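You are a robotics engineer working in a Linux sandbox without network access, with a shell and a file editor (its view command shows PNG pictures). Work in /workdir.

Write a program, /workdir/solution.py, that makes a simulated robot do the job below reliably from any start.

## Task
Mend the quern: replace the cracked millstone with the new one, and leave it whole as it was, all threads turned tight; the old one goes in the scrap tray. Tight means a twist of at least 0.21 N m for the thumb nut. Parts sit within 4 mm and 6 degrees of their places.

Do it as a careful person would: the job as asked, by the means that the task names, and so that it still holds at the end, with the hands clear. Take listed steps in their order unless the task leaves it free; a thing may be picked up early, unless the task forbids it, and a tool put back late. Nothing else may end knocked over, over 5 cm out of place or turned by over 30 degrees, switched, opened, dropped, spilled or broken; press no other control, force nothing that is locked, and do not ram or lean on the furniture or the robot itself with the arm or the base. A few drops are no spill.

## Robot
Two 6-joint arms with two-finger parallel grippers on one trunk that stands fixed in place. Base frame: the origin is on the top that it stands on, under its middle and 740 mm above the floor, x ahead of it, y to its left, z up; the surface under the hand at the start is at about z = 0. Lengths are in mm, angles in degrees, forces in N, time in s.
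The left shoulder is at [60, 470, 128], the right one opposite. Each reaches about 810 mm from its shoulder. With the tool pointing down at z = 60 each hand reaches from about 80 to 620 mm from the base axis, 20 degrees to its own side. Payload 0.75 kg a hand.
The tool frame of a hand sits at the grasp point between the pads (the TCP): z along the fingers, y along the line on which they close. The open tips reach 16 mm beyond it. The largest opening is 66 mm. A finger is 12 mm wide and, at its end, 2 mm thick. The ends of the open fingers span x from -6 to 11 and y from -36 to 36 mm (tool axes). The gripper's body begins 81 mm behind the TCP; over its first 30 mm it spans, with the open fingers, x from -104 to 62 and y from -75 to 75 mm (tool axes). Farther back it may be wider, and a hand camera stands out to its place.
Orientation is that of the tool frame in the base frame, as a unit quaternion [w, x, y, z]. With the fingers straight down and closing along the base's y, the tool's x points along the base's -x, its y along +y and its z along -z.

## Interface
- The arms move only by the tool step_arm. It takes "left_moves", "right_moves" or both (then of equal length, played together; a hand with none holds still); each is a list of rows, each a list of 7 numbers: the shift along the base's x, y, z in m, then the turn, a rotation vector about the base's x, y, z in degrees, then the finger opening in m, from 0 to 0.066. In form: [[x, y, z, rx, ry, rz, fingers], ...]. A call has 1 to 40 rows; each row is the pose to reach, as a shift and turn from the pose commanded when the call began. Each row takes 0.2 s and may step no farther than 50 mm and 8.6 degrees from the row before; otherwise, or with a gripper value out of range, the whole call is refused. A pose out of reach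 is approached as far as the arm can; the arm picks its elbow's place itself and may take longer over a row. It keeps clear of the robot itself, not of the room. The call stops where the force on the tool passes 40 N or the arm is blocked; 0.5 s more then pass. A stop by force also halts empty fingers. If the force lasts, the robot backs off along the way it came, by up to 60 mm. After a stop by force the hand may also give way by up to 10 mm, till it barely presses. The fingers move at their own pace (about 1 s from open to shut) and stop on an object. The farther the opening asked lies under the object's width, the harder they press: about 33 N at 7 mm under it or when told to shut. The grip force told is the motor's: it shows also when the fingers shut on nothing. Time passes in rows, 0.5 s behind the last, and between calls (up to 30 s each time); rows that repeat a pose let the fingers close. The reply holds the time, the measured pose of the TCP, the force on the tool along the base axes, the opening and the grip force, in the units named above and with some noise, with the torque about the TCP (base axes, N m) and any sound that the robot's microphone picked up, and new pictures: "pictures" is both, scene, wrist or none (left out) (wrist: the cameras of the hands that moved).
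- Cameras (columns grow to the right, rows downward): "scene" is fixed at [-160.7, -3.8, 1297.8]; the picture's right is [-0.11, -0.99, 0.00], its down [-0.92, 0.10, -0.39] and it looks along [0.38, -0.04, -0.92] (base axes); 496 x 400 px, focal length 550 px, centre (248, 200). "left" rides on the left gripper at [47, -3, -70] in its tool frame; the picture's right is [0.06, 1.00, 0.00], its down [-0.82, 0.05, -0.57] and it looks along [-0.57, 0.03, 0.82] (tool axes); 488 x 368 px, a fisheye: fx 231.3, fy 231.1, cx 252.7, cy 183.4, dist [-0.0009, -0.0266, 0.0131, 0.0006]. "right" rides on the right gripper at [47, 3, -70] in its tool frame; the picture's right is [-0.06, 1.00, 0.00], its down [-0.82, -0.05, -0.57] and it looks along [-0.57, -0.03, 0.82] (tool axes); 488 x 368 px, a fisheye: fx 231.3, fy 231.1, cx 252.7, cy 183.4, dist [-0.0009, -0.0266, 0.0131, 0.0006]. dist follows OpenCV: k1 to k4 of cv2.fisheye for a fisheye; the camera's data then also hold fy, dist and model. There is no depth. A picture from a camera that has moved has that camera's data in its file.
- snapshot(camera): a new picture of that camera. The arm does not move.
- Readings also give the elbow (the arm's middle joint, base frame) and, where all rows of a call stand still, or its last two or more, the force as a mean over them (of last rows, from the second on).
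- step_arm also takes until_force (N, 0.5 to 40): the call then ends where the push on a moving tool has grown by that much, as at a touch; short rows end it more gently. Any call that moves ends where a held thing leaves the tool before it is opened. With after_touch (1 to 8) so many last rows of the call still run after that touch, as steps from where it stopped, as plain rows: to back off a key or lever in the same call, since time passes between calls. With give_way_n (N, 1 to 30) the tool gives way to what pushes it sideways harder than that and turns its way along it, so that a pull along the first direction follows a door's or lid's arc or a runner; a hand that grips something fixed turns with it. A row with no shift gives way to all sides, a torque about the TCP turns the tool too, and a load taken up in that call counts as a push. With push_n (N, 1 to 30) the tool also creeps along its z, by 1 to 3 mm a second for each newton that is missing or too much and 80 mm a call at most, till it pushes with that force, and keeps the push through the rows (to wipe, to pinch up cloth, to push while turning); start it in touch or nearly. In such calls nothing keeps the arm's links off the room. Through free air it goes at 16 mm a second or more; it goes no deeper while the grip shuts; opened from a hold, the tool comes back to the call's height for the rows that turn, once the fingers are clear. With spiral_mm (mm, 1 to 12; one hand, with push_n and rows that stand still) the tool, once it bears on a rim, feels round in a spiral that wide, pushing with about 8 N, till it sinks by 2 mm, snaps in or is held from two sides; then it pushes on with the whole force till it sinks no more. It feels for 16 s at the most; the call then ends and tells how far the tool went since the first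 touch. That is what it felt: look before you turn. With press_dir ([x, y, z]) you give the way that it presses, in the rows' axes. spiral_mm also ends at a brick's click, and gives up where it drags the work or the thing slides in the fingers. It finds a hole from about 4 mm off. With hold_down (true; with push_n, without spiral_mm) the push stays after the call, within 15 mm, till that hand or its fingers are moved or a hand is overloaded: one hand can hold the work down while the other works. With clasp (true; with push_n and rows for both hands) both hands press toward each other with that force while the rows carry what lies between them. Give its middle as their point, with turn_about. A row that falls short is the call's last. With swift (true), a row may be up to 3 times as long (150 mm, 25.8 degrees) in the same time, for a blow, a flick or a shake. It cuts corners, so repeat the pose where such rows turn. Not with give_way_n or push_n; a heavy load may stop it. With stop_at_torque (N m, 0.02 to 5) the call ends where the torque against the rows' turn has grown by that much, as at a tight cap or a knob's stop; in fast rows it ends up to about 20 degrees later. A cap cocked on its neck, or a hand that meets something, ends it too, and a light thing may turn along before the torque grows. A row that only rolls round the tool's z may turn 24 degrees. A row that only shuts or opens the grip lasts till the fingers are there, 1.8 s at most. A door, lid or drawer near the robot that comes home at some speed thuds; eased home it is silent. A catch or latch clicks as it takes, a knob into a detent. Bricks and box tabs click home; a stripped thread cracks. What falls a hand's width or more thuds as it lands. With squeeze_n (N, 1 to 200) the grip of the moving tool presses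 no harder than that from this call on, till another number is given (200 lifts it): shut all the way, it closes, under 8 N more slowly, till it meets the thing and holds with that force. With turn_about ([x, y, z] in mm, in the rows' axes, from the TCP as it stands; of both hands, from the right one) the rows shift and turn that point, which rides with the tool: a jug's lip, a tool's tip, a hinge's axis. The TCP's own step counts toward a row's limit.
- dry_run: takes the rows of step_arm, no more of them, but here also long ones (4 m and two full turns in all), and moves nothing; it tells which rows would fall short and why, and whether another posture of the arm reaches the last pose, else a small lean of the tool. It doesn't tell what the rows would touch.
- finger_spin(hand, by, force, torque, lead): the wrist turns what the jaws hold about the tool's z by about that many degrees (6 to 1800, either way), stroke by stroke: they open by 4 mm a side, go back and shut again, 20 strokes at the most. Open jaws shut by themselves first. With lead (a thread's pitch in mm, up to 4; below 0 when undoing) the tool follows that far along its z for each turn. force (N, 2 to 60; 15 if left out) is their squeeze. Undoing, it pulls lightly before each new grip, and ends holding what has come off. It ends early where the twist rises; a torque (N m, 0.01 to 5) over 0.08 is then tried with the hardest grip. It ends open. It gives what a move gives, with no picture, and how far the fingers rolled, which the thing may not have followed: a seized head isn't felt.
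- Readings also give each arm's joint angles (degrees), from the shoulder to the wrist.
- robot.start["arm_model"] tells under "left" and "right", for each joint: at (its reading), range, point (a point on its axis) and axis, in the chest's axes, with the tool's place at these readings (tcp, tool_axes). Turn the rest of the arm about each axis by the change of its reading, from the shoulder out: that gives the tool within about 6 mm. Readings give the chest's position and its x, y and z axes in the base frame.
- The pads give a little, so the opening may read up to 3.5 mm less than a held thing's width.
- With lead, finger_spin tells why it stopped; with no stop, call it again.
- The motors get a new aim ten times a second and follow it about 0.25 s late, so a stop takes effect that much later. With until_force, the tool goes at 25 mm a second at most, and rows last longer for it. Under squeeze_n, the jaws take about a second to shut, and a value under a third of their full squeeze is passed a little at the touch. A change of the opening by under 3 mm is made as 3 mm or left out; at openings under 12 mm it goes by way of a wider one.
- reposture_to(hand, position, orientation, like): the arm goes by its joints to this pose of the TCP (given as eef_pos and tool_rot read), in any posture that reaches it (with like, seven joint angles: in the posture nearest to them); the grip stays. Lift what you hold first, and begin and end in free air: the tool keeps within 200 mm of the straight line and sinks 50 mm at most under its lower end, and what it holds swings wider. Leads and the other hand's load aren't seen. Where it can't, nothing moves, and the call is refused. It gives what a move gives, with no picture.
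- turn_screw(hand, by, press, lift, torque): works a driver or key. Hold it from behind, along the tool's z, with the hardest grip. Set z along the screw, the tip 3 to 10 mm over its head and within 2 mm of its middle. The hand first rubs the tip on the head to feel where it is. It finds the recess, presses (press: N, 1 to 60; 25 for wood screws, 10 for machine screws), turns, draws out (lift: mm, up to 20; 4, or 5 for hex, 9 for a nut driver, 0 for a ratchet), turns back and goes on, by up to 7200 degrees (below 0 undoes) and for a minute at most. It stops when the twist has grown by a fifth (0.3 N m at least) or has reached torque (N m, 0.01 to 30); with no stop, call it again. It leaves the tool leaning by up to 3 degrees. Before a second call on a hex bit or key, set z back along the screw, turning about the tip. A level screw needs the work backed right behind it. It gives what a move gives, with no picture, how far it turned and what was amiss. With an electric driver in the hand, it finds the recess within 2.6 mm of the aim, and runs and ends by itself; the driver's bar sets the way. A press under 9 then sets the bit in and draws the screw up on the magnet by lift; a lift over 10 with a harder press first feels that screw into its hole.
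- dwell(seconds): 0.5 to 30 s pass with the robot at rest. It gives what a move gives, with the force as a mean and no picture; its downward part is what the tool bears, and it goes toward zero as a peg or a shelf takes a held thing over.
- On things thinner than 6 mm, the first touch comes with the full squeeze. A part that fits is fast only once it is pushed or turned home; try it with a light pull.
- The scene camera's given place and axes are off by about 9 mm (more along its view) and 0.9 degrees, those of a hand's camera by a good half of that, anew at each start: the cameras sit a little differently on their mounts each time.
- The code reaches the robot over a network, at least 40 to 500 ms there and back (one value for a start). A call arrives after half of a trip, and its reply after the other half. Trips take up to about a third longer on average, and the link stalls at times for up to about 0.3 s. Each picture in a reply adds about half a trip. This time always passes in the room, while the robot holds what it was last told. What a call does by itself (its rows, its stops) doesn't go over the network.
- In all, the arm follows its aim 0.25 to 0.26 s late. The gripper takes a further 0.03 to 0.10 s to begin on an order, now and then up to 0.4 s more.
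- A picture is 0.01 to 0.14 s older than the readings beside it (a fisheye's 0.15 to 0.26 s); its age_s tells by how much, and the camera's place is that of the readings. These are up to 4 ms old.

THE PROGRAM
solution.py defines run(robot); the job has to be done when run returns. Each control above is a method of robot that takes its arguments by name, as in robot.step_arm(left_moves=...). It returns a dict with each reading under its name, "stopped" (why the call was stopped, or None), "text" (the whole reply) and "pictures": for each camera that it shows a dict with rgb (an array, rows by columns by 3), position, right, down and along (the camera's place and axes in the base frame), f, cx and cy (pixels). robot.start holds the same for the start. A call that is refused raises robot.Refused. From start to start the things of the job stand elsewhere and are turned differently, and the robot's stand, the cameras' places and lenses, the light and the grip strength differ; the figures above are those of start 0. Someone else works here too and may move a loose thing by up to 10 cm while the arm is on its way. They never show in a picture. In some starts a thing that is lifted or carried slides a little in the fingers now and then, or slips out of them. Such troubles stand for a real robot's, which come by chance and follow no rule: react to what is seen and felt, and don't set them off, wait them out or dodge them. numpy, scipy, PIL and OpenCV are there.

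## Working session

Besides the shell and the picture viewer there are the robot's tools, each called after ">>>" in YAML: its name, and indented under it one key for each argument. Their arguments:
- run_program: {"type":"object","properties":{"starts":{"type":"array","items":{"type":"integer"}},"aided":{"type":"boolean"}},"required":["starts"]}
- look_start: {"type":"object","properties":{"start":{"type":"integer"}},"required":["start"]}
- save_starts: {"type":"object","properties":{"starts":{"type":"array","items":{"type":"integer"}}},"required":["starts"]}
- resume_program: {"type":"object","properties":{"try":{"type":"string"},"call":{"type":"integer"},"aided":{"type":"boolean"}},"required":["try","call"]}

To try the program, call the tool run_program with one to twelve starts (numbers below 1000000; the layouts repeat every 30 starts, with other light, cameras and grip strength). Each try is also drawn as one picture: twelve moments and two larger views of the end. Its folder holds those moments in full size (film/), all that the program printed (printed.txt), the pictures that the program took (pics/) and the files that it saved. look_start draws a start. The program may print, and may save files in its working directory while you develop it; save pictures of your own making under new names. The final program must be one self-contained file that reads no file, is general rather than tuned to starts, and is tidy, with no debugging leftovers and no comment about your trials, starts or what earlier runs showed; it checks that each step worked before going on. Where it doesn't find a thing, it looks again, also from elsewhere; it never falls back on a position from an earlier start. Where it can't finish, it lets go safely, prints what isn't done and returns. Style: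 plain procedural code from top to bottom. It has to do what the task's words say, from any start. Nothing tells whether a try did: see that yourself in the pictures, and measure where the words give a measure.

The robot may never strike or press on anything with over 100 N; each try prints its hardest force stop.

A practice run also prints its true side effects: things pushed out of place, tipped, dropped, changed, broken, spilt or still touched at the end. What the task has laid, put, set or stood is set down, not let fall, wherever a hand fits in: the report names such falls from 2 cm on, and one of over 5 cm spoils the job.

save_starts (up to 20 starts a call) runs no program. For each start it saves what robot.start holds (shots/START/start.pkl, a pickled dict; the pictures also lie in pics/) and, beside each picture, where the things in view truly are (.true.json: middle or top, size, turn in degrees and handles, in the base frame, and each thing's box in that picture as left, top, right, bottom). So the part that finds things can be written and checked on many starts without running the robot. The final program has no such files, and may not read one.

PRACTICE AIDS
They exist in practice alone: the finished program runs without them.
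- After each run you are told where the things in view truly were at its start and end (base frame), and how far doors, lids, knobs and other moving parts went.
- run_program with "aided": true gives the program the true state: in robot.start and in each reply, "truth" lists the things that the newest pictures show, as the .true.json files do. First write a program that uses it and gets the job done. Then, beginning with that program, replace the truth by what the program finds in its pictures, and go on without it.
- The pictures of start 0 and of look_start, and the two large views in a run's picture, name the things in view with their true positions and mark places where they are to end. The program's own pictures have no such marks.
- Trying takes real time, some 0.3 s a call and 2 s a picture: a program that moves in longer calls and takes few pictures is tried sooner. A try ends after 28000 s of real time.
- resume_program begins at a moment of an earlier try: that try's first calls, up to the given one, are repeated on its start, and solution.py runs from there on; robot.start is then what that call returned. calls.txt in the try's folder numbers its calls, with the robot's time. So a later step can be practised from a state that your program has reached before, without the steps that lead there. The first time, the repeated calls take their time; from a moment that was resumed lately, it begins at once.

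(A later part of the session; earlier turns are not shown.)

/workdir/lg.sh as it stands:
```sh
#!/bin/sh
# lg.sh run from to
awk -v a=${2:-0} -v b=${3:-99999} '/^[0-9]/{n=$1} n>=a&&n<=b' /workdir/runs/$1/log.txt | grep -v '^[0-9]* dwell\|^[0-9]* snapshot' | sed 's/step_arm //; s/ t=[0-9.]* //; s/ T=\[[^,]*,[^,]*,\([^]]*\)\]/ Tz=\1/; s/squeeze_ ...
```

```bash
cd /workdir; sh lg.sh 075_start70 266 320 230 | grep -v truth; echo; sh lg.sh 076_start70 0 330 230 | grep -v "truth \(quern base\|mill\|crack\|thumb\|scrap\)"
```

```text
266 r rows=2 at=[250.7 -86.5 160.8] tilt=[-0.6 0.1] j7=2.7 F=[-1.2, -1.4, 0.2] Tz= 0.03 w=51.8/0.1
 cracked millstone survey [('0.31', '[249. -74.1 12.3] yaw 68.4 tilt 2.9'), ('0.91', '[253.2 -84.5 62.5] yaw -175.2 tilt 141.4')]
 fetched cracked millstone [253.2 -84.5 62.5] yaw -175.2 tilt 141.4 False
 set_right [(np.float64(inf), 'left', 26), (461, 'left', 23), (np.float64(inf), 'right', 26), (430, 'right', 23)]
269 r rows=3 at=[250.6 -85.4 203. ] tilt=[-0.6 0.1] j7=2.5 F=[0.3, 0.0, -1.5] Tz= -0.04 w=51.8/0.2
270 r rows=17 at=[ 288.2 -438.6 256.7] tilt=[ 0.3 -1.7] j7=2.3 F=[1.3, 0.2, -0.5] Tz= 0.0 w=51.8/0.2
273 r rows=18 at=[ 340.9 -169. 241. ] tilt=[-8.8 3.9] j7=43.2 F=[5.8, 4.4, 3.0] Tz= 0.0 w=51.8/0.0
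274 r rows=21 at=[260.7 -19.5 160.1] tilt=[-16.9 1.4] j7=63.1 F=[-3.2, -8.2, -2.2] Tz= 0.01 w=51.8/0.1
275 r rows=5 at=[259.7 -18.6 156.7] tilt=[-19.3 2.2] j7=62.3 F=[-2.7, -7.6, -2.4] Tz= -0.03 w=51.8/0.1
 cracked millstone seen 0.67 [253.7 -83.7 62.4] yaw -175.7 tilt 141.8 change [ 0.5 0.8 -0.1 -0.4 -0.1 -0.5]
278 r rows=9 at=[258. -33.1 112.7] tilt=[-22.3 3.8] j7=63.7 F=[4.3, 9.5, 2.0] Tz= 0.01 w=51.8/0.2
 cracked millstone seen 0.69 [253.7 -84.5 60.5] yaw -176.5 tilt 142.2 change [-0. -0.8 -1.9 -0.4 0.3 -0.7]
281 r rows=6 at=[255.3 -49.8 81.3] tilt=[-23. 4.1] j7=64.8 F=[3.5, 8.3, 0.5] Tz= -0.04 w=51.8/0.1
282 r rows=2 at=[256.4 -50.4 79.3] tilt=[-22.8 4.3] j7=64.5 F=[0.6, 2.0, -0.5] Tz= 0.01 w=51.8/0.0
283 r rows=2 at=[256.7 -49.9 76.1] tilt=[-22.5 4.2] j7=64.7 F=[2.5, 5.8, -0.3] Tz= 0.01 w=51.8/0.0
 cracked millstone seen 0.60 [253.9 -84.2 60.2] yaw -176.6 tilt 142.3 change [ 0.2 0.2 -0.2 -0.2 0. -0.1]
286 r rows=2 at=[257.2 -52.1 78.5] tilt=[-22.8 4.2] j7=65.4 F=[0.6, 3.2, 5.7] Tz= -0.03 w=34.0/33.5
287 r rows=2 at=[257.3 -50.8 78. ] tilt=[-22.5 4.2] j7=65.3 F=[2.3, 2.5, 1.6] Tz= -0.01 w=52.0/0.0
288 r rows=5 at=[259.9 -36.9 111.8] tilt=[-22.6 4.7] j7=64.7 F=[-2.9, -7.1, -1.6] Tz= 0.02 w=52.0/0.0
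289 r rows=6 at=[259. -37.6 171.9] tilt=[-19.9 3.2] j7=63.5 F=[2.0, 4.4, 1.1] Tz= 0.03 w=52.0/0.0
290 r rows=7 at=[262.8 -15.9 169. ] tilt=[-17.6 1.8] j7=63.6 F=[-0.6, 1.9, 1.2] Tz= -0.03 w=52.0/0.1
291 r rows=4 at=[262.8 -16.9 151.1] tilt=[-17.7 1.9] j7=64.4 F=[4.5, 11.0, 2.6] Tz= 0.0 w=52.0/0.2
 cracked millstone seen 0.70 [253.9 -83.8 61.7] yaw -177.0 tilt 141.9 change [ 0. 0.4 1.4 0.3 0.4 -0.4]
294 r rows=7 at=[257.7 -35.3 107.4] tilt=[-22.5 5.1] j7=64.5 F=[3.4, 5.3, -0.6] Tz= -0.03 w=52.0/0.0
 cracked millstone seen 0.68 [254. -84.2 60.6] yaw -179.0 tilt 142.1 change [ 0.1 -0.4 -1. -0.4 1.2 -2. ]
297 r rows=5 at=[260. -49.9 80. ] tilt=[-23.2 7.2] j7=65.6 F=[4.3, 8.7, 0.9] Tz= 0.0 w=52.0/0.0
298 r rows=2 at=[259.6 -50. 78.6] tilt=[-23. 7.1] j7=65.8 F=[2.6, 7.1, -0.3] Tz= 0.01 w=52.0/0.1
299 r rows=2 at=[259.1 -50. 76.9] tilt=[-22.8 7.2] j7=65.6 F=[3.6, 6.1, -0.4] Tz= 0.01 w=52.0/0.1
 cracked millstone seen 0.60 [254.2 -84.4 60.3] yaw -179.0 tilt 142.3 change [ 0.2 -0.2 -0.3 -0.2 -0. 0. ]
302 r rows=2 at=[259.3 -51.3 79.7] tilt=[-23. 7.1] j7=65.8 F=[1.4, 1.9, 3.6] Tz= 0.03 w=33.3/33.1
303 r rows=2 at=[259.1 -50. 79.6] tilt=[-22.6 7. ] j7=65.6 F=[2.5, 5.3, 0.4] Tz= 0.01 w=52.2/0.1
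304 r rows=6 at=[262.5 -35.6 112.5] tilt=[-22.9 7.3] j7=65.4 F=[-3.2, -7.6, -1.5] Tz= 0.02 w=52.2/0.1
305 r rows=6 at=[262.3 -36. 171.4] tilt=[-20. 5.9] j7=64.6 F=[-0.2, -1.5, -0.3] Tz= 0.03 w=52.2/0.2
306 r rows=2 at=[267.5 -17.9 170.3] tilt=[-15.2 3.4] j7=65.5 F=[-3.6, -7.9, -2.6] Tz= 0.03 w=52.2/0.0
307 r rows=5 at=[269.2 -15.4 152.7] tilt=[-17.4 4.1] j7=65.0 F=[-1.9, -4.4, -1.1] Tz= -0.01 w=52.2/0.1
 cracked millstone seen 0.74 [254.9 -83.1 61. ] yaw 180.0 tilt 143.9 change [ 0.7 1.3 0.7 -1.7 0.5 -0.8]
310 r rows=8 at=[265.5 -33.9 99.8] tilt=[-24.9 7.9] j7=65.8 F=[2.8, 4.9, 2.9] Tz= 0.02 w=52.2/0.0
 cracked millstone seen 0.67 [254.8 -84.2 60.4] yaw 178.9 tilt 142.2 change [-0. -1.1 -0.6 1.4 1.2 -1.3]
313 r rows=7 at=[262.5 -48. 79.8] tilt=[-23.3 9.5] j7=66.5 F=[4.3, 8.2, 0.1] Tz= 0.02 w=52.2/0.1
314 r rows=2 at=[260.7 -49.9 75.9] tilt=[-22.9 9.9] j7=66.2 F=[4.4, 8.1, -0.6] Tz= 0.02 w=52.2/0.1
 cracked millstone seen 0.63 [254.6 -84. 60.4] yaw 178.5 tilt 142.3 change [-0.2 0.2 0. -0.1 0.2 -0.4]
317 r rows=2 at=[262.6 -52.9 80.9] tilt=[-23. 9.5] j7=66.8 F=[0.3, -0.1, 3.6] Tz= 0.03 w=32.6/32.2
318 r rows=2 at=[262.3 -52.1 80.7] tilt=[-22.6 9.6] j7=66.5 F=[-0.1, 0.3, -0.7] Tz= -0.01 w=51.7/0.1
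319 r rows=7 at=[268.7 -37.4 117. ] tilt=[-22.3 9.7] j7=65.9 F=[-4.1, -7.6, -2.1] Tz= -0.02 w=51.7/0.0
320 r rows=6 at=[267.8 -37.4 168.9] tilt=[-17.5 7.1] j7=65.7 F=[-0.8, 0.1, -2.6] Tz= 0.01 w=51.7/0.0

214 l rows=2 at=[244.6 119.2 183.9] tilt=[ 0.1 -0.1] j7=-44.2 F=[1.3, -2.9, -0.4] Tz= 0.01 w=52.6/0.0
215 l rows=3 at=[244.1 120.1 216. ] tilt=[-0.4 -0.5] j7=-44.2 F=[0.9, -0.9, -2.7] Tz= -0.02 w=52.6/0.0
216 l rows=9 at=[288.2 78.8 223.8] tilt=[-0.4 -0. ] j7=0.1 F=[-2.0, 4.8, -1.8] Tz= -0.02 w=52.6/0.1
 quern seen 0.88 [288.2 78.4 10.7] yaw -107.1 tilt 0.0
 crank survey [('0.14', '[250. 127.9 36. ] yaw 0.2 tilt 0.9'), ('0.13', '[318.3 134.5 31.8] yaw -0.5 tilt 103.6')]
219 l rows=17 at=[288.1 437.7 257.1] tilt=[-0.3 -1.8] j7=0.6 F=[3.2, 0.1, 1.0] Tz= -0.02 w=52.6/0.1
 crank spotted [('0.47', '[155.4 183.2 11. ] yaw 11.2 tilt 0.0'), ('0.60', '[157.5 188.7 31.8] yaw -162.7 tilt 100.6')]
222 l rows=21 at=[159.8 191.9 160.7] tilt=[0.5 0.2] j7=-0.5 F=[-1.5, 2.5, -1.0] Tz= 0.02 w=52.6/0.0
 crank survey [('0.44', '[161.5 181.5 12.1] yaw -164.1 tilt 1.3'), ('0.78', '[159.4 187.9 30.4] yaw -163.4 tilt 110.9')]
 fetched crank [159.4 187.9 30.4] yaw -163.4 tilt 110.9 False
 truth quern crank [171.0, 168.0, 20.0] yaw -164.0 tilt 110
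 set_right [(np.float64(inf), 'left', 30), (191, 'left', 9), (np.float64(inf), 'right', 30), (np.float64(inf), 'right', 9)]
225 l rows=3 at=[160.2 191.6 207.8] tilt=[-0.5 -0. ] j7=-0.7 F=[0.0, -0.3, -2.8] Tz= 0.02 w=52.6/0.0
226 l rows=18 at=[289.7 439. 248.6] tilt=[-0.2 -0.2] j7=-0.2 F=[-1.7, -0.1, -2.4] Tz= 0.01 w=52.6/0.1
229 l rows=18 at=[229.4 298. 206.9] tilt=[-1.5 6.9] j7=-51.9 F=[-1.4, 2.1, -0.6] Tz= 0.01 w=52.6/0.0
230 l rows=15 at=[178.6 173.3 167. ] tilt=[ 2.1 12.7] j7=-102.0 F=[-1.5, 2.2, 0.2] Tz= -0.04 w=52.6/0.1
231 l rows=4 at=[179.2 171.8 132.9] tilt=[ 1.6 12.3] j7=-103.7 F=[0.9, -0.1, 3.3] Tz= -0.03 w=52.6/0.1
 crank seen 0.60 [159.1 187.2 29. ] yaw -163.7 tilt 111.2 change [-0.2 -0.7 -1.4 0.4 -0.4 -0.3]
234 l rows=5 at=[168.3 175.8 79.8] tilt=[ 2.6 12.4] j7=-103.7 F=[1.0, -0.6, 2.1] Tz= 0.01 w=52.6/0.0
 crank seen 0.60 [159.3 187. 29. ] yaw -163.8 tilt 111.1 change [ 0.1 -0.1 0. -0. -0.1 -0. ]
237 l rows=5 at=[160.6 178.1 50.9] tilt=[ 2.5 12.5] j7=-104.1 F=[0.3, -0.6, 1.9] Tz= -0.05 w=52.6/0.0
238 l rows=2 at=[159. 177.6 46.3] tilt=[ 2.7 12. ] j7=-103.9 F=[0.9, 0.0, 2.1] Tz= -0.01 w=52.6/0.1
 crank seen 0.57 [158.6 186.8 27.6] yaw -163.2 tilt 112.3 change [-0.7 -0.3 -1.4 0.6 1.9 0.7]
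241 l rows=2 at=[158.4 178.9 44.5] tilt=[ 3. 12.1] j7=-103.5 F=[0.2, 0.1, 3.7] Tz= -0.04 w=8.3/33.3
242 l rows=3 at=[157.8 179.7 51.4] tilt=[ 3.2 11.9] j7=-102.9 F=[0.0, 0.2, -5.4] Tz= 0.04 w=8.3/32.9
243 l rows=5 at=[157.4 181. 70.2] tilt=[ 3.3 12.1] j7=-102.5 F=[-0.2, -0.8, -4.5] Tz= -0.01 w=8.3/32.8
 crank seen 0.39 [160.4 186.3 54.1] yaw -160.0 tilt 95.3 change [ 2.2 -0.1 2. 3.9 -15.8 -0.5]
 tip at [168. 256. 28.] yaw 58.4 tilt 42.0 hand [180.7 252.8 42. ] yaw -133.7 tilt 132.0
246 l rows=6 at=[155.8 180. 205.4] tilt=[ 3. 12.3] j7=-97.7 F=[1.1, -0.3, -5.1] Tz= 0.01 w=8.3/33.1
247 l rows=18 at=[169.8 215.8 202.3] tilt=[18.9 22. ] j7=1.6 F=[-1.9, 2.4, -4.0] Tz= 0.03 w=8.5/33.2
248 l rows=19 at=[181.7 250.5 202.4] tilt=[30.7 36.2] j7=100.0 F=[-0.7, 0.3, -1.2] Tz= 0.06 w=8.5/33.1
249 l rows=10 at=[181.1 252.3 72.2] tilt=[31.2 37.1] j7=96.1 F=[1.4, 0.1, -0.6] Tz= 0.0 w=8.5/33.0
250 l rows=5 at=[180.4 253.2 53.2] tilt=[31.4 36.6] j7=95.6 F=[0.1, -0.2, 0.3] Tz= -0.03 w=8.5/32.9
251 l rows=3 at=[180.5 252.8 48.1] tilt=[31.5 36.7] j7=95.7 F=[0.5, -0.5, 0.0] Tz= 0.0 w=8.5/33.3
252 l rows=2 at=[180.3 253.3 45.9] tilt=[31.3 36.8] j7=95.5 F=[-0.4, 1.0, 9.8] Tz= 0.07 w=8.5/32.7
253 l rows=2 at=[180.3 253.3 45.9] tilt=[31.3 36.9] j7=95.4 F=[-0.6, 1.1, 7.8] Tz= 0.03 w=8.5/32.8
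254 l rows=2 at=[180.3 253.3 45.9] tilt=[31.2 36.8] j7=95.2 F=[-0.4, 0.6, 7.6] Tz= 0.16 w=28.4/0.0
255 l rows=6 at=[203.1 232.9 73.6] tilt=[31.4 37.4] j7=96.1 F=[-3.5, 2.9, 0.4] Tz= 0.04 w=28.4/0.1
 CHECKPOINT fall255 255
 truth quern crank [137.0, 283.0, 20.0] yaw 55.0 tilt 110
256 l rows=2 at=[203.6 233. 73.6] tilt=[31.6 37.3] j7=96.1 F=[-2.3, 3.7, 0.4] Tz= 0.04 w=52.4/0.0
257 l rows=3 at=[205. 231.5 103.6] tilt=[31.6 37.3] j7=97.2 F=[0.1, -0.8, -2.5] Tz= 0.0 w=52.4/0.1
258 l rows=22 at=[166.7 257.3 165.6] tilt=[-0.8 -0.4] j7=0.4 F=[1.1, -3.5, 0.9] Tz= 0.02 w=52.4/0.0
 crank survey [('0.39', '[138.2 261. 8.1] yaw 59.6 tilt 5.5'), ('0.49', '[165.4 286.9 26.3] yaw 56.5 tilt 94.6')]
261 l rows=3 at=[165.8 258.4 207. ] tilt=[-1.4 -1. ] j7=0.5 F=[1.0, -0.9, -2.5] Tz= 0.01 w=52.4/0.1
262 l rows=16 at=[289.8 441.1 250. ] tilt=[-0.1 -0.1] j7=-0.1 F=[-3.0, -0.5, -1.8] Tz= 0.02 w=52.4/0.0
 crank spotted [('0.59', '[138.7 275.1 11. ] yaw 54.5 tilt 0.0'), ('0.71', '[148.1 262.1 32.1] yaw 56.7 tilt 91.4')]
265 l rows=18 at=[149.2 262.2 160.7] tilt=[-0.1 -0.1] j7=0.3 F=[-0.5, 1.0, 0.9] Tz= -0.01 w=52.4/0.0
 crank survey [('0.36', '[141.7 258.3 6.8] yaw 55.6 tilt 3.3'), ('0.46', '[145.9 264.4 39.6] yaw 57.5 tilt 99.9')]
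 fetched crank [148.1 262.1 32.1] yaw 56.7 tilt 91.4 False
 truth quern crank [137.0, 283.0, 20.0] yaw 55.0 tilt 110
 set_right [(np.float64(inf), 'left', 30), (78, 'left', 9), (np.float64(inf), 'right', 30), (np.float64(inf), 'right', 9)]
268 l rows=3 at=[147. 264. 207.5] tilt=[-0.9 -0.2] j7=0.0 F=[0.5, -0.7, -2.0] Tz= -0.01 w=52.4/0.0
269 l rows=16 at=[289.5 440.5 250.2] tilt=[ 0.1 -0.2] j7=-0.1 F=[-1.7, -0.3, -2.5] Tz= 0.0 w=52.4/0.1
272 l rows=18 at=[212.4 351.1 196.8] tilt=[-3.4 -1.3] j7=-33.6 F=[2.5, -0.6, 2.2] Tz= 0.04 w=52.4/0.0
273 l rows=10 at=[145. 269.6 136. ] tilt=[-5.4 1.6] j7=-60.9 F=[0.6, 0.4, 2.5] Tz= -0.03 w=52.4/0.1
 crank seen 0.44 [149.1 259.2 31.8] yaw 54.9 tilt 92.7 change [ 1. -2.8 -0.3 -0.6 -1.1 -1.7]
276 l rows=12 at=[147. 263.5 155.8] tilt=[0.1 0.1] j7=-0.2 F=[-0.7, 0.9, -1.6] Tz= 0.02 w=52.4/0.0
 crank survey [('0.36', '[146.1 269.1 12.9] yaw 59.0 tilt 3.8'), ('0.46', '[149.3 266.1 28. ] yaw 57.8 tilt 100.3')]
279 l rows=3 at=[147. 263.7 207.2] tilt=[-0.3 -0.2] j7=0.1 F=[0.5, 0.4, -1.8] Tz= -0.02 w=52.4/0.0
280 l rows=16 at=[288.4 439.4 248.7] tilt=[0.1 0.1] j7=0.3 F=[-3.3, -0.5, -2.4] Tz= -0.01 w=52.4/0.1
 crank spotted [('0.57', '[143.6 271.2 11. ] yaw 55.9 tilt 0.0'), ('0.71', '[148.2 262. 32.1] yaw 56.7 tilt 91.5')]
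283 l rows=18 at=[148.2 260.7 164.6] tilt=[-0.2 -0. ] j7=0.4 F=[0.2, 1.3, -0.2] Tz= 0.03 w=52.4/0.1
 crank survey [('0.37', '[150.6 274.4 7.7] yaw 54.3 tilt 2.1'), ('0.48', '[149.4 266.4 28.3] yaw 58.0 tilt 99.6')]
286 l rows=13 at=[146.8 270.2 140.8] tilt=[-6.4 1. ] j7=-61.7 F=[1.0, -2.3, 0.8] Tz= 0.02 w=52.4/0.1
 crank seen 0.50 [146.4 269.4 29.5] yaw 54.1 tilt 94.0 change [-1.7 7.3 -2.6 1.4 -4. -2.4]
289 l rows=5 at=[139.6 270.8 82.7] tilt=[-3.7 -2.1] j7=-56.3 F=[0.4, -1.2, 1.7] Tz= 0.0 w=52.4/0.0
 crank seen 0.46 [146.3 267.1 26.6] yaw 55.0 tilt 99.0 change [-0.2 -2.2 -2.9 -4. -3.3 1.1]
292 l rows=6 at=[138.1 270.5 47.9] tilt=[-7.2 -5.6] j7=-50.3 F=[0.9, 0.0, 1.5] Tz= 0.02 w=52.4/0.0
293 l rows=2 at=[138.1 270.3 42.9] tilt=[-7.3 -5.4] j7=-50.6 F=[0.2, -0.3, 2.2] Tz= -0.03 w=52.4/0.1
294 l rows=2 at=[138.3 269. 46.7] tilt=[-8.6 -6. ] j7=-50.1 F=[1.2, -2.7, -1.0] Tz= -0.02 w=52.4/0.0
295 l rows=2 at=[138. 271.4 43.3] tilt=[-7.6 -5.6] j7=-50.2 F=[0.7, 2.8, -0.2] Tz= 0.0 w=52.4/0.1
296 l rows=2 at=[139. 271.8 43.2] tilt=[-7.4 -5.6] j7=-50.4 F=[-0.5, 1.2, -1.1] Tz= 0.01 w=52.4/0.1
297 l rows=2 at=[139.1 271.4 43.7] tilt=[-7.4 -5.5] j7=-50.7 F=[-1.0, 3.0, -0.4] Tz= 0.01 w=52.4/0.0
 crank seen 0.62 [148. 266.9 28.5] yaw 55.5 tilt 105.8 change [ 1.8 -0.3 1.9 -3.5 -5.7 0.8]
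300 l rows=3 at=[139.3 266.5 49.4] tilt=[-11.6 -9.5] j7=-43.0 F=[0.9, -2.9, 0.0] Tz= 0.05 w=52.4/0.0
301 l rows=3 at=[141. 268.4 48.8] tilt=[-11.3 -11.5] j7=-38.8 F=[0.6, -2.1, 1.3] Tz= -0.01 w=52.4/0.0
302 l rows=2 at=[138.5 270.9 45.6] tilt=[-11.2 -11.6] j7=-37.4 F=[1.5, -3.1, 0.5] Tz= 0.05 w=52.4/0.0
 crank seen 0.70 [147.8 267.2 28.6] yaw 55.9 tilt 103.6 change [-0.3 0.3 0.1 1.5 1.6 0.2]
305 l rows=2 at=[137.4 271.2 45. ] tilt=[-11.5 -11.3] j7=-38.3 F=[0.0, -1.7, 0.1] Tz= 0.02 w=8.5/33.3
306 l rows=3 at=[136.7 275.1 53.6] tilt=[-12.6 -9.1] j7=-45.1 F=[-0.6, -1.3, -4.8] Tz= -0.02 w=8.5/32.7
307 l rows=4 at=[137.6 270.9 73.7] tilt=[-13.1 -8.4] j7=-47.8 F=[0.6, -0.8, -5.0] Tz= -0.04 w=8.5/32.8
 crank seen 0.70 [146.1 267.7 58. ] yaw 57.8 tilt 104.7 change [-1.4 1.6 0.4 5.7 -4.2 1.8]
 tip at [180. 208. 29.2] yaw 174.7 tilt 42.0 hand [183.8 218.1 44. ] yaw -179.8 tilt 131.5
310 l rows=8 at=[138.4 271.6 205.6] tilt=[-13.8 -8.7] j7=-51.3 F=[-1.1, -1.2, -4.6] Tz= 0.0 w=8.5/33.1
311 l rows=18 at=[173.8 231.6 209.9] tilt=[-39. 1.4] j7=-5.1 F=[2.4, -2.0, -0.8] Tz= -0.04 w=8.5/33.4
312 l rows=7 at=[183.2 220.1 202. ] tilt=[-48.9 -1.2] j7=17.6 F=[2.2, -2.1, -0.9] Tz= -0.09 w=8.5/32.6
313 l rows=11 at=[185.8 219.1 73.5] tilt=[-48.4 -0.9] j7=-29.3 F=[0.5, 0.7, 0.1] Tz= -0.11 w=8.5/32.7
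314 l rows=5 at=[183.7 217.4 55.5] tilt=[-48.3 -1. ] j7=-40.1 F=[1.0, 0.7, -0.6] Tz= -0.11 w=8.5/32.9
315 l rows=3 at=[183.6 217.6 48.7] tilt=[-47.9 -0.2] j7=-43.1 F=[-0.2, -1.0, 0.3] Tz= 0.06 w=8.5/32.8
316 l rows=2 at=[183.4 219.3 43.2] tilt=[-48.3 -0.6] j7=-47.7 F=[-0.5, -0.6, -0.3] Tz= 0.04 w=8.5/33.0
317 l rows=2 at=[183.4 219.4 38.8] tilt=[-48.1 -0.4] j7=-49.6 F=[-0.8, 0.0, 1.2] Tz= 0.02 w=8.5/32.9
318 l rows=2 at=[184.1 217.3 37.6] tilt=[-48.9 -0.2] j7=-51.5 F=[-1.2, 2.6, 5.7] Tz= -0.07 w=8.5/32.4
319 l rows=2 at=[184.3 216.8 36.4] tilt=[-49. -0.6] j7=-53.0 F=[0.0, 1.7, 8.8] Tz= -0.1 w=8.5/33.2
320 l rows=2 at=[184.4 217. 36.2] tilt=[-49. -0.5] j7=-52.8 F=[-0.2, 0.3, 3.5] Tz= 0.03 w=8.5/32.8
321 l rows=2 at=[183.7 217. 35. ] tilt=[-49. -0.3] j7=-53.2 F=[-0.1, -1.0, 2.0] Tz= 0.05 w=28.4/0.1
322 l rows=6 at=[183. 249.7 65.2] tilt=[-49.3 -0.7] j7=-35.5 F=[1.1, -2.0, -1.0] Tz= 0.1 w=28.4/0.0
 CHECKPOINT fall322 322
 truth quern crank [184.0, 215.0, 36.0] yaw 178.0 tilt 0
323 l rows=2 at=[183.1 249.4 66.6] tilt=[-49.6 -0.7] j7=-35.6 F=[2.6, -1.0, -2.1] Tz= 0.02 w=52.6/0.1
324 l rows=4 at=[180.8 252.2 95.1] tilt=[-49. -0.9] j7=-19.0 F=[0.9, -0.8, -3.0] Tz= 0.11 w=52.6/0.1
325 l rows=7 at=[180. 255.1 171.2] tilt=[-49.3 -1.5] j7=5.2 F=[0.0, -0.7, -2.8] Tz= 0.06 w=52.6/0.1
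326 l rows=14 at=[179.8 203.7 168.2] tilt=[-0.1 0. ] j7=0.8 F=[-1.1, 2.6, -0.7] Tz= 0.01 w=52.6/0.0
327 l rows=2 at=[181.5 203.9 165.5] tilt=[-0.3 -0.4] j7=-0.1 F=[0.6, -1.0, 1.8] Tz= 0.0 w=52.6/0.2
 crank survey [('0.73', '[179.2 212.7 11.5] yaw 178.2 tilt 0.7'), ('0.75', '[179.1 212.8 12.7] yaw 178.1 tilt 1.0')]
 fetched crank [179.1 212.8 12.7] yaw 178.1 tilt 1.0 False
 truth quern crank [184.0, 215.0, 36.0] yaw 178.0 tilt 0
330 l rows=12 at=[181.3 212.6 113.2] tilt=[0.4 0.9] j7=61.9 F=[0.8, -0.6, 1.7] Tz= 0.0 w=52.6/0.1
```

```bash
cd /workdir; python3 vw.py 076_start70 224 267 245 304 -o -s 2
```

```text
(no output)
```

View /workdir/v/a.png

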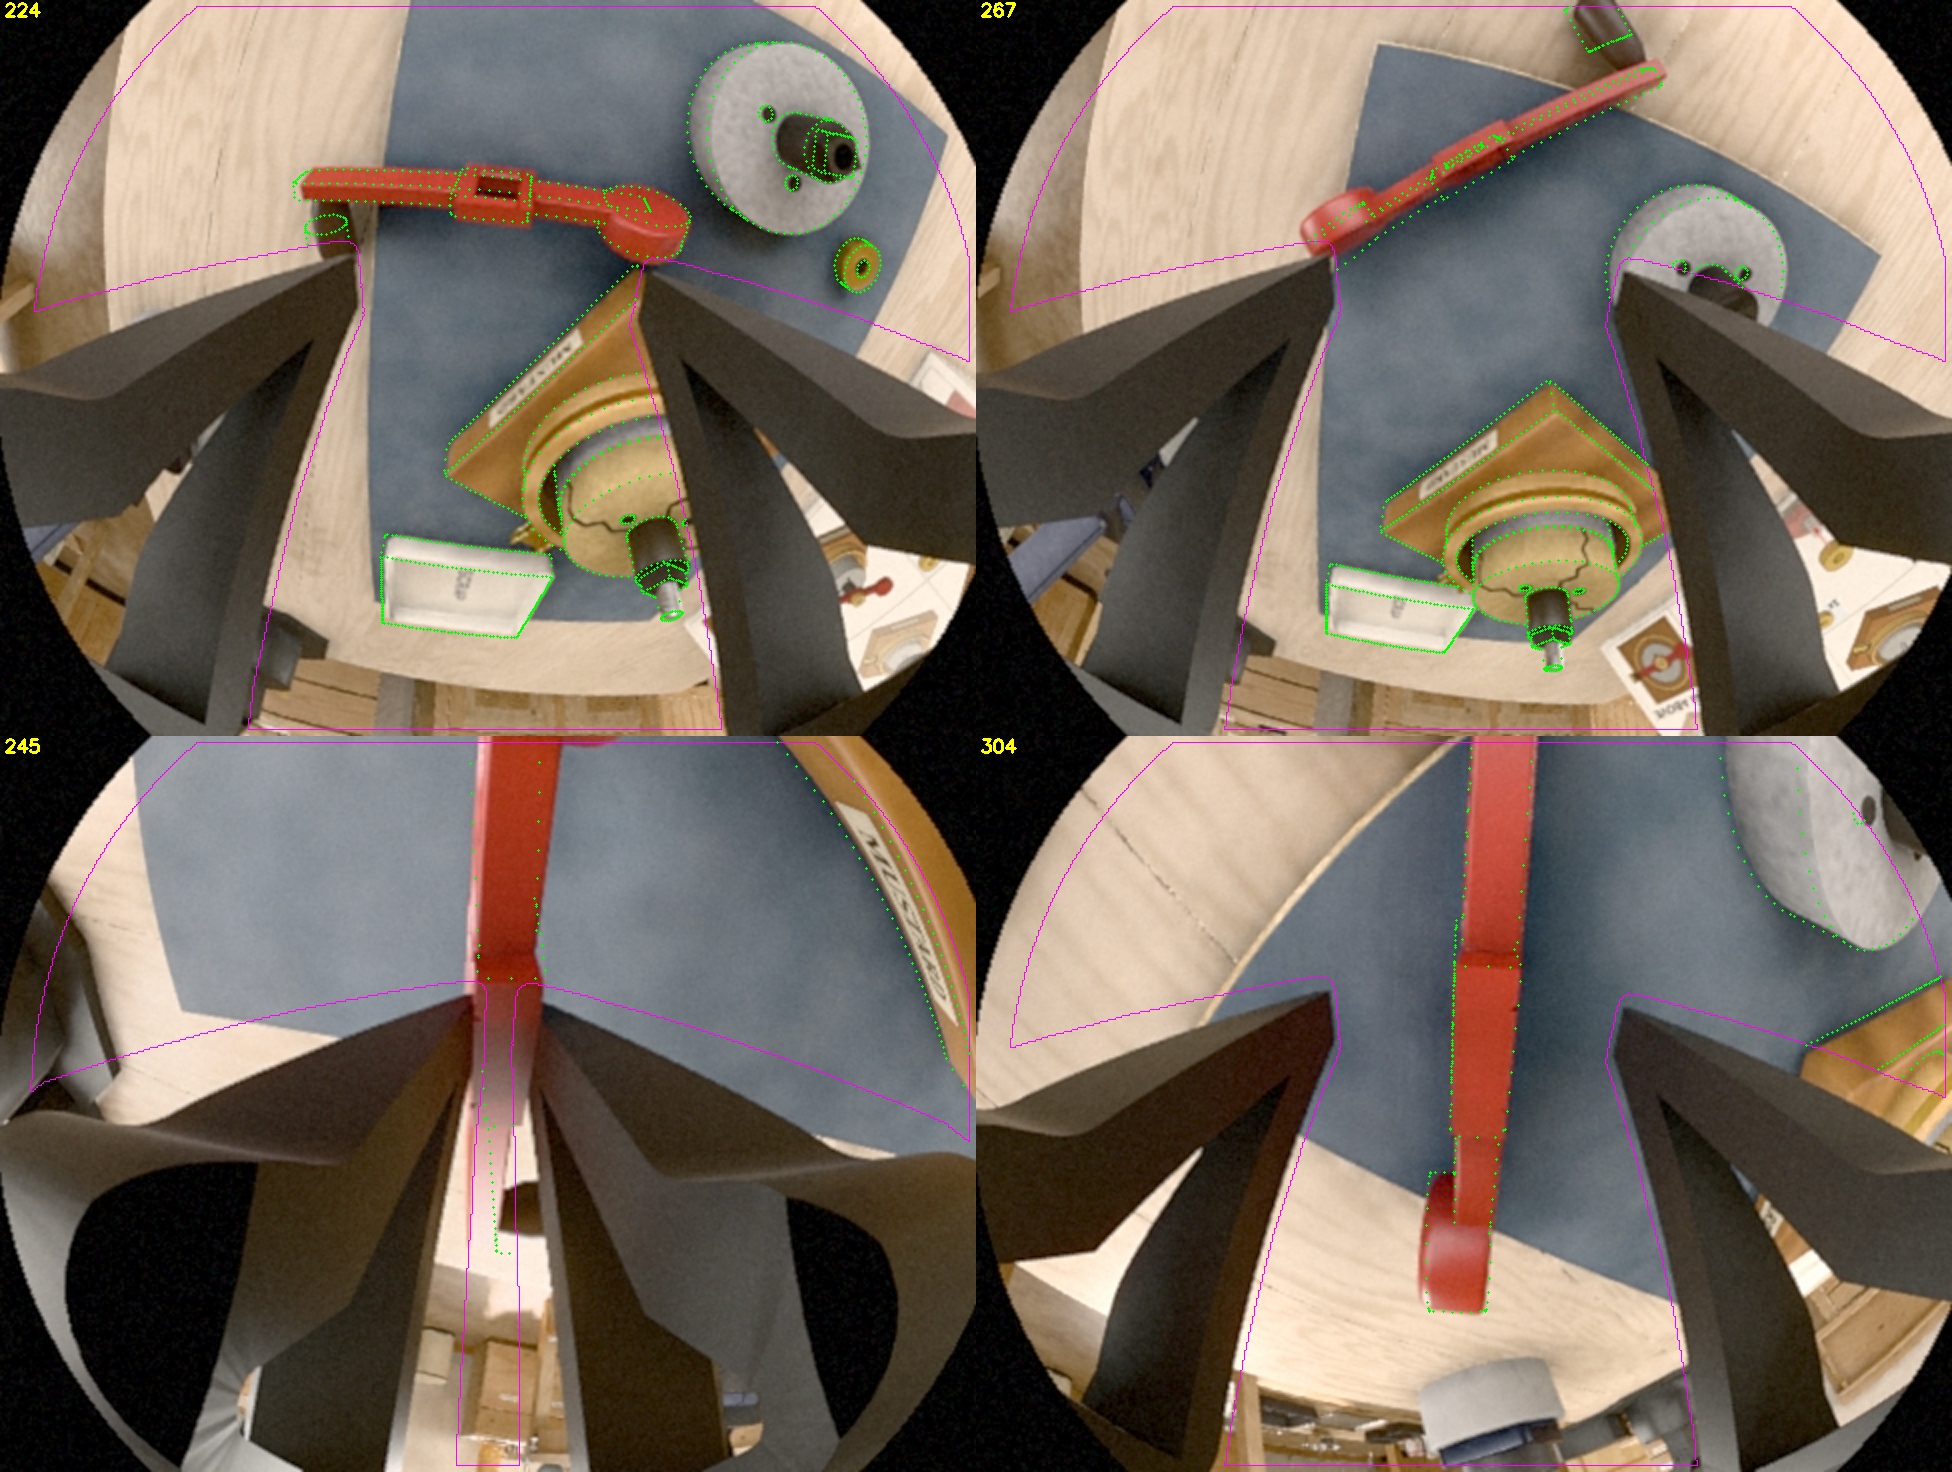

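```bash
cd /workdir && ls && wc -l src/*.py && cat build.sh && cat final.py && cat redo.py && cat queue.txt && cat stub.py
```

```text
__pycache__
an1.py
an2.py
body.py
build.sh
cal.py
cmdq.py
col.py
core.py
dev.py
dims.py
drift.py
drop.py
e1.py
e2.py
e3.py
e4.py
e5.py
e6.py
ed.py
errmodel.py
far.py
final.py
fitall.py
geo.py
hx.py
lg.sh
model.pkl
mont.py
p1.py
pics
queue.txt
redo.py
rows.py
runs
sc.py
sc2.py
shots
sm.py
solution.py
src
src_v1
src_v2
src_v3
src_v4
start0
stub.py
t1.py
t10.py
t11.py
t12.py
t13.py
t14.py
t15.py
t16.py
t17.py
t18.py
t19.py
t2.py
t3.py
t4.py
t5.py
t6.py
t7.py
t8.py
t9.py
t_tilt.py
v
vis.py
vw.py
   70 src/a_head.py
  156 src/b_pose.py
  193 src/c_motion.py
  259 src/d_vision.py
  117 src/e_calib.py
  210 src/f_parts.py
  501 src/g_hands.py
  229 src/h_job.py
 1735 total
cd /workdir; cat $(ls src/[a-y]_*.py) > core.py
import re
src = open('/workdir/core.py').read().split('\n')
out = [l for l in src if not re.match(r'\s*(log|tr|say|save)\(', l)]
text = '\n'.join(out).rstrip('\n') + '\n'
assert not re.search(r'\b(log|tr|show|say|save)\(', text.replace('np.log(', ''))
open('/workdir/solution.py', 'w').write(text)
print(len(out), 'lines; longest', max(map(len, out)))
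import sys; sys.path.insert(0, '/workdir')
from hx import *
def run(robot):
    Q=open('/workdir/queue.txt').read().strip().split('\n'); open('/workdir/queue.txt','w').write('\n'.join(Q[1:])+'\n')
    name,ck,k,last=Q[0].split(); k=int(k); print('REDO',Q[0]); del STEPS[int(last)+1:]
    def before():
        if ck=='drop':
            part=[S.nut,S.crank,S.old,S.new,S.crank,S.nut][k]
            arm=min(S.arms.values(),key=lambda a:apart(a.at,part.at)); S.fallen=(arm.name,part.name)
        refetch()
    devrun(robot,f'{name}/ck_{ck}.pkl',k,before)

import sys; sys.path.insert(0, '/workdir')
from hx import *
def run(robot): devrun(robot)
```

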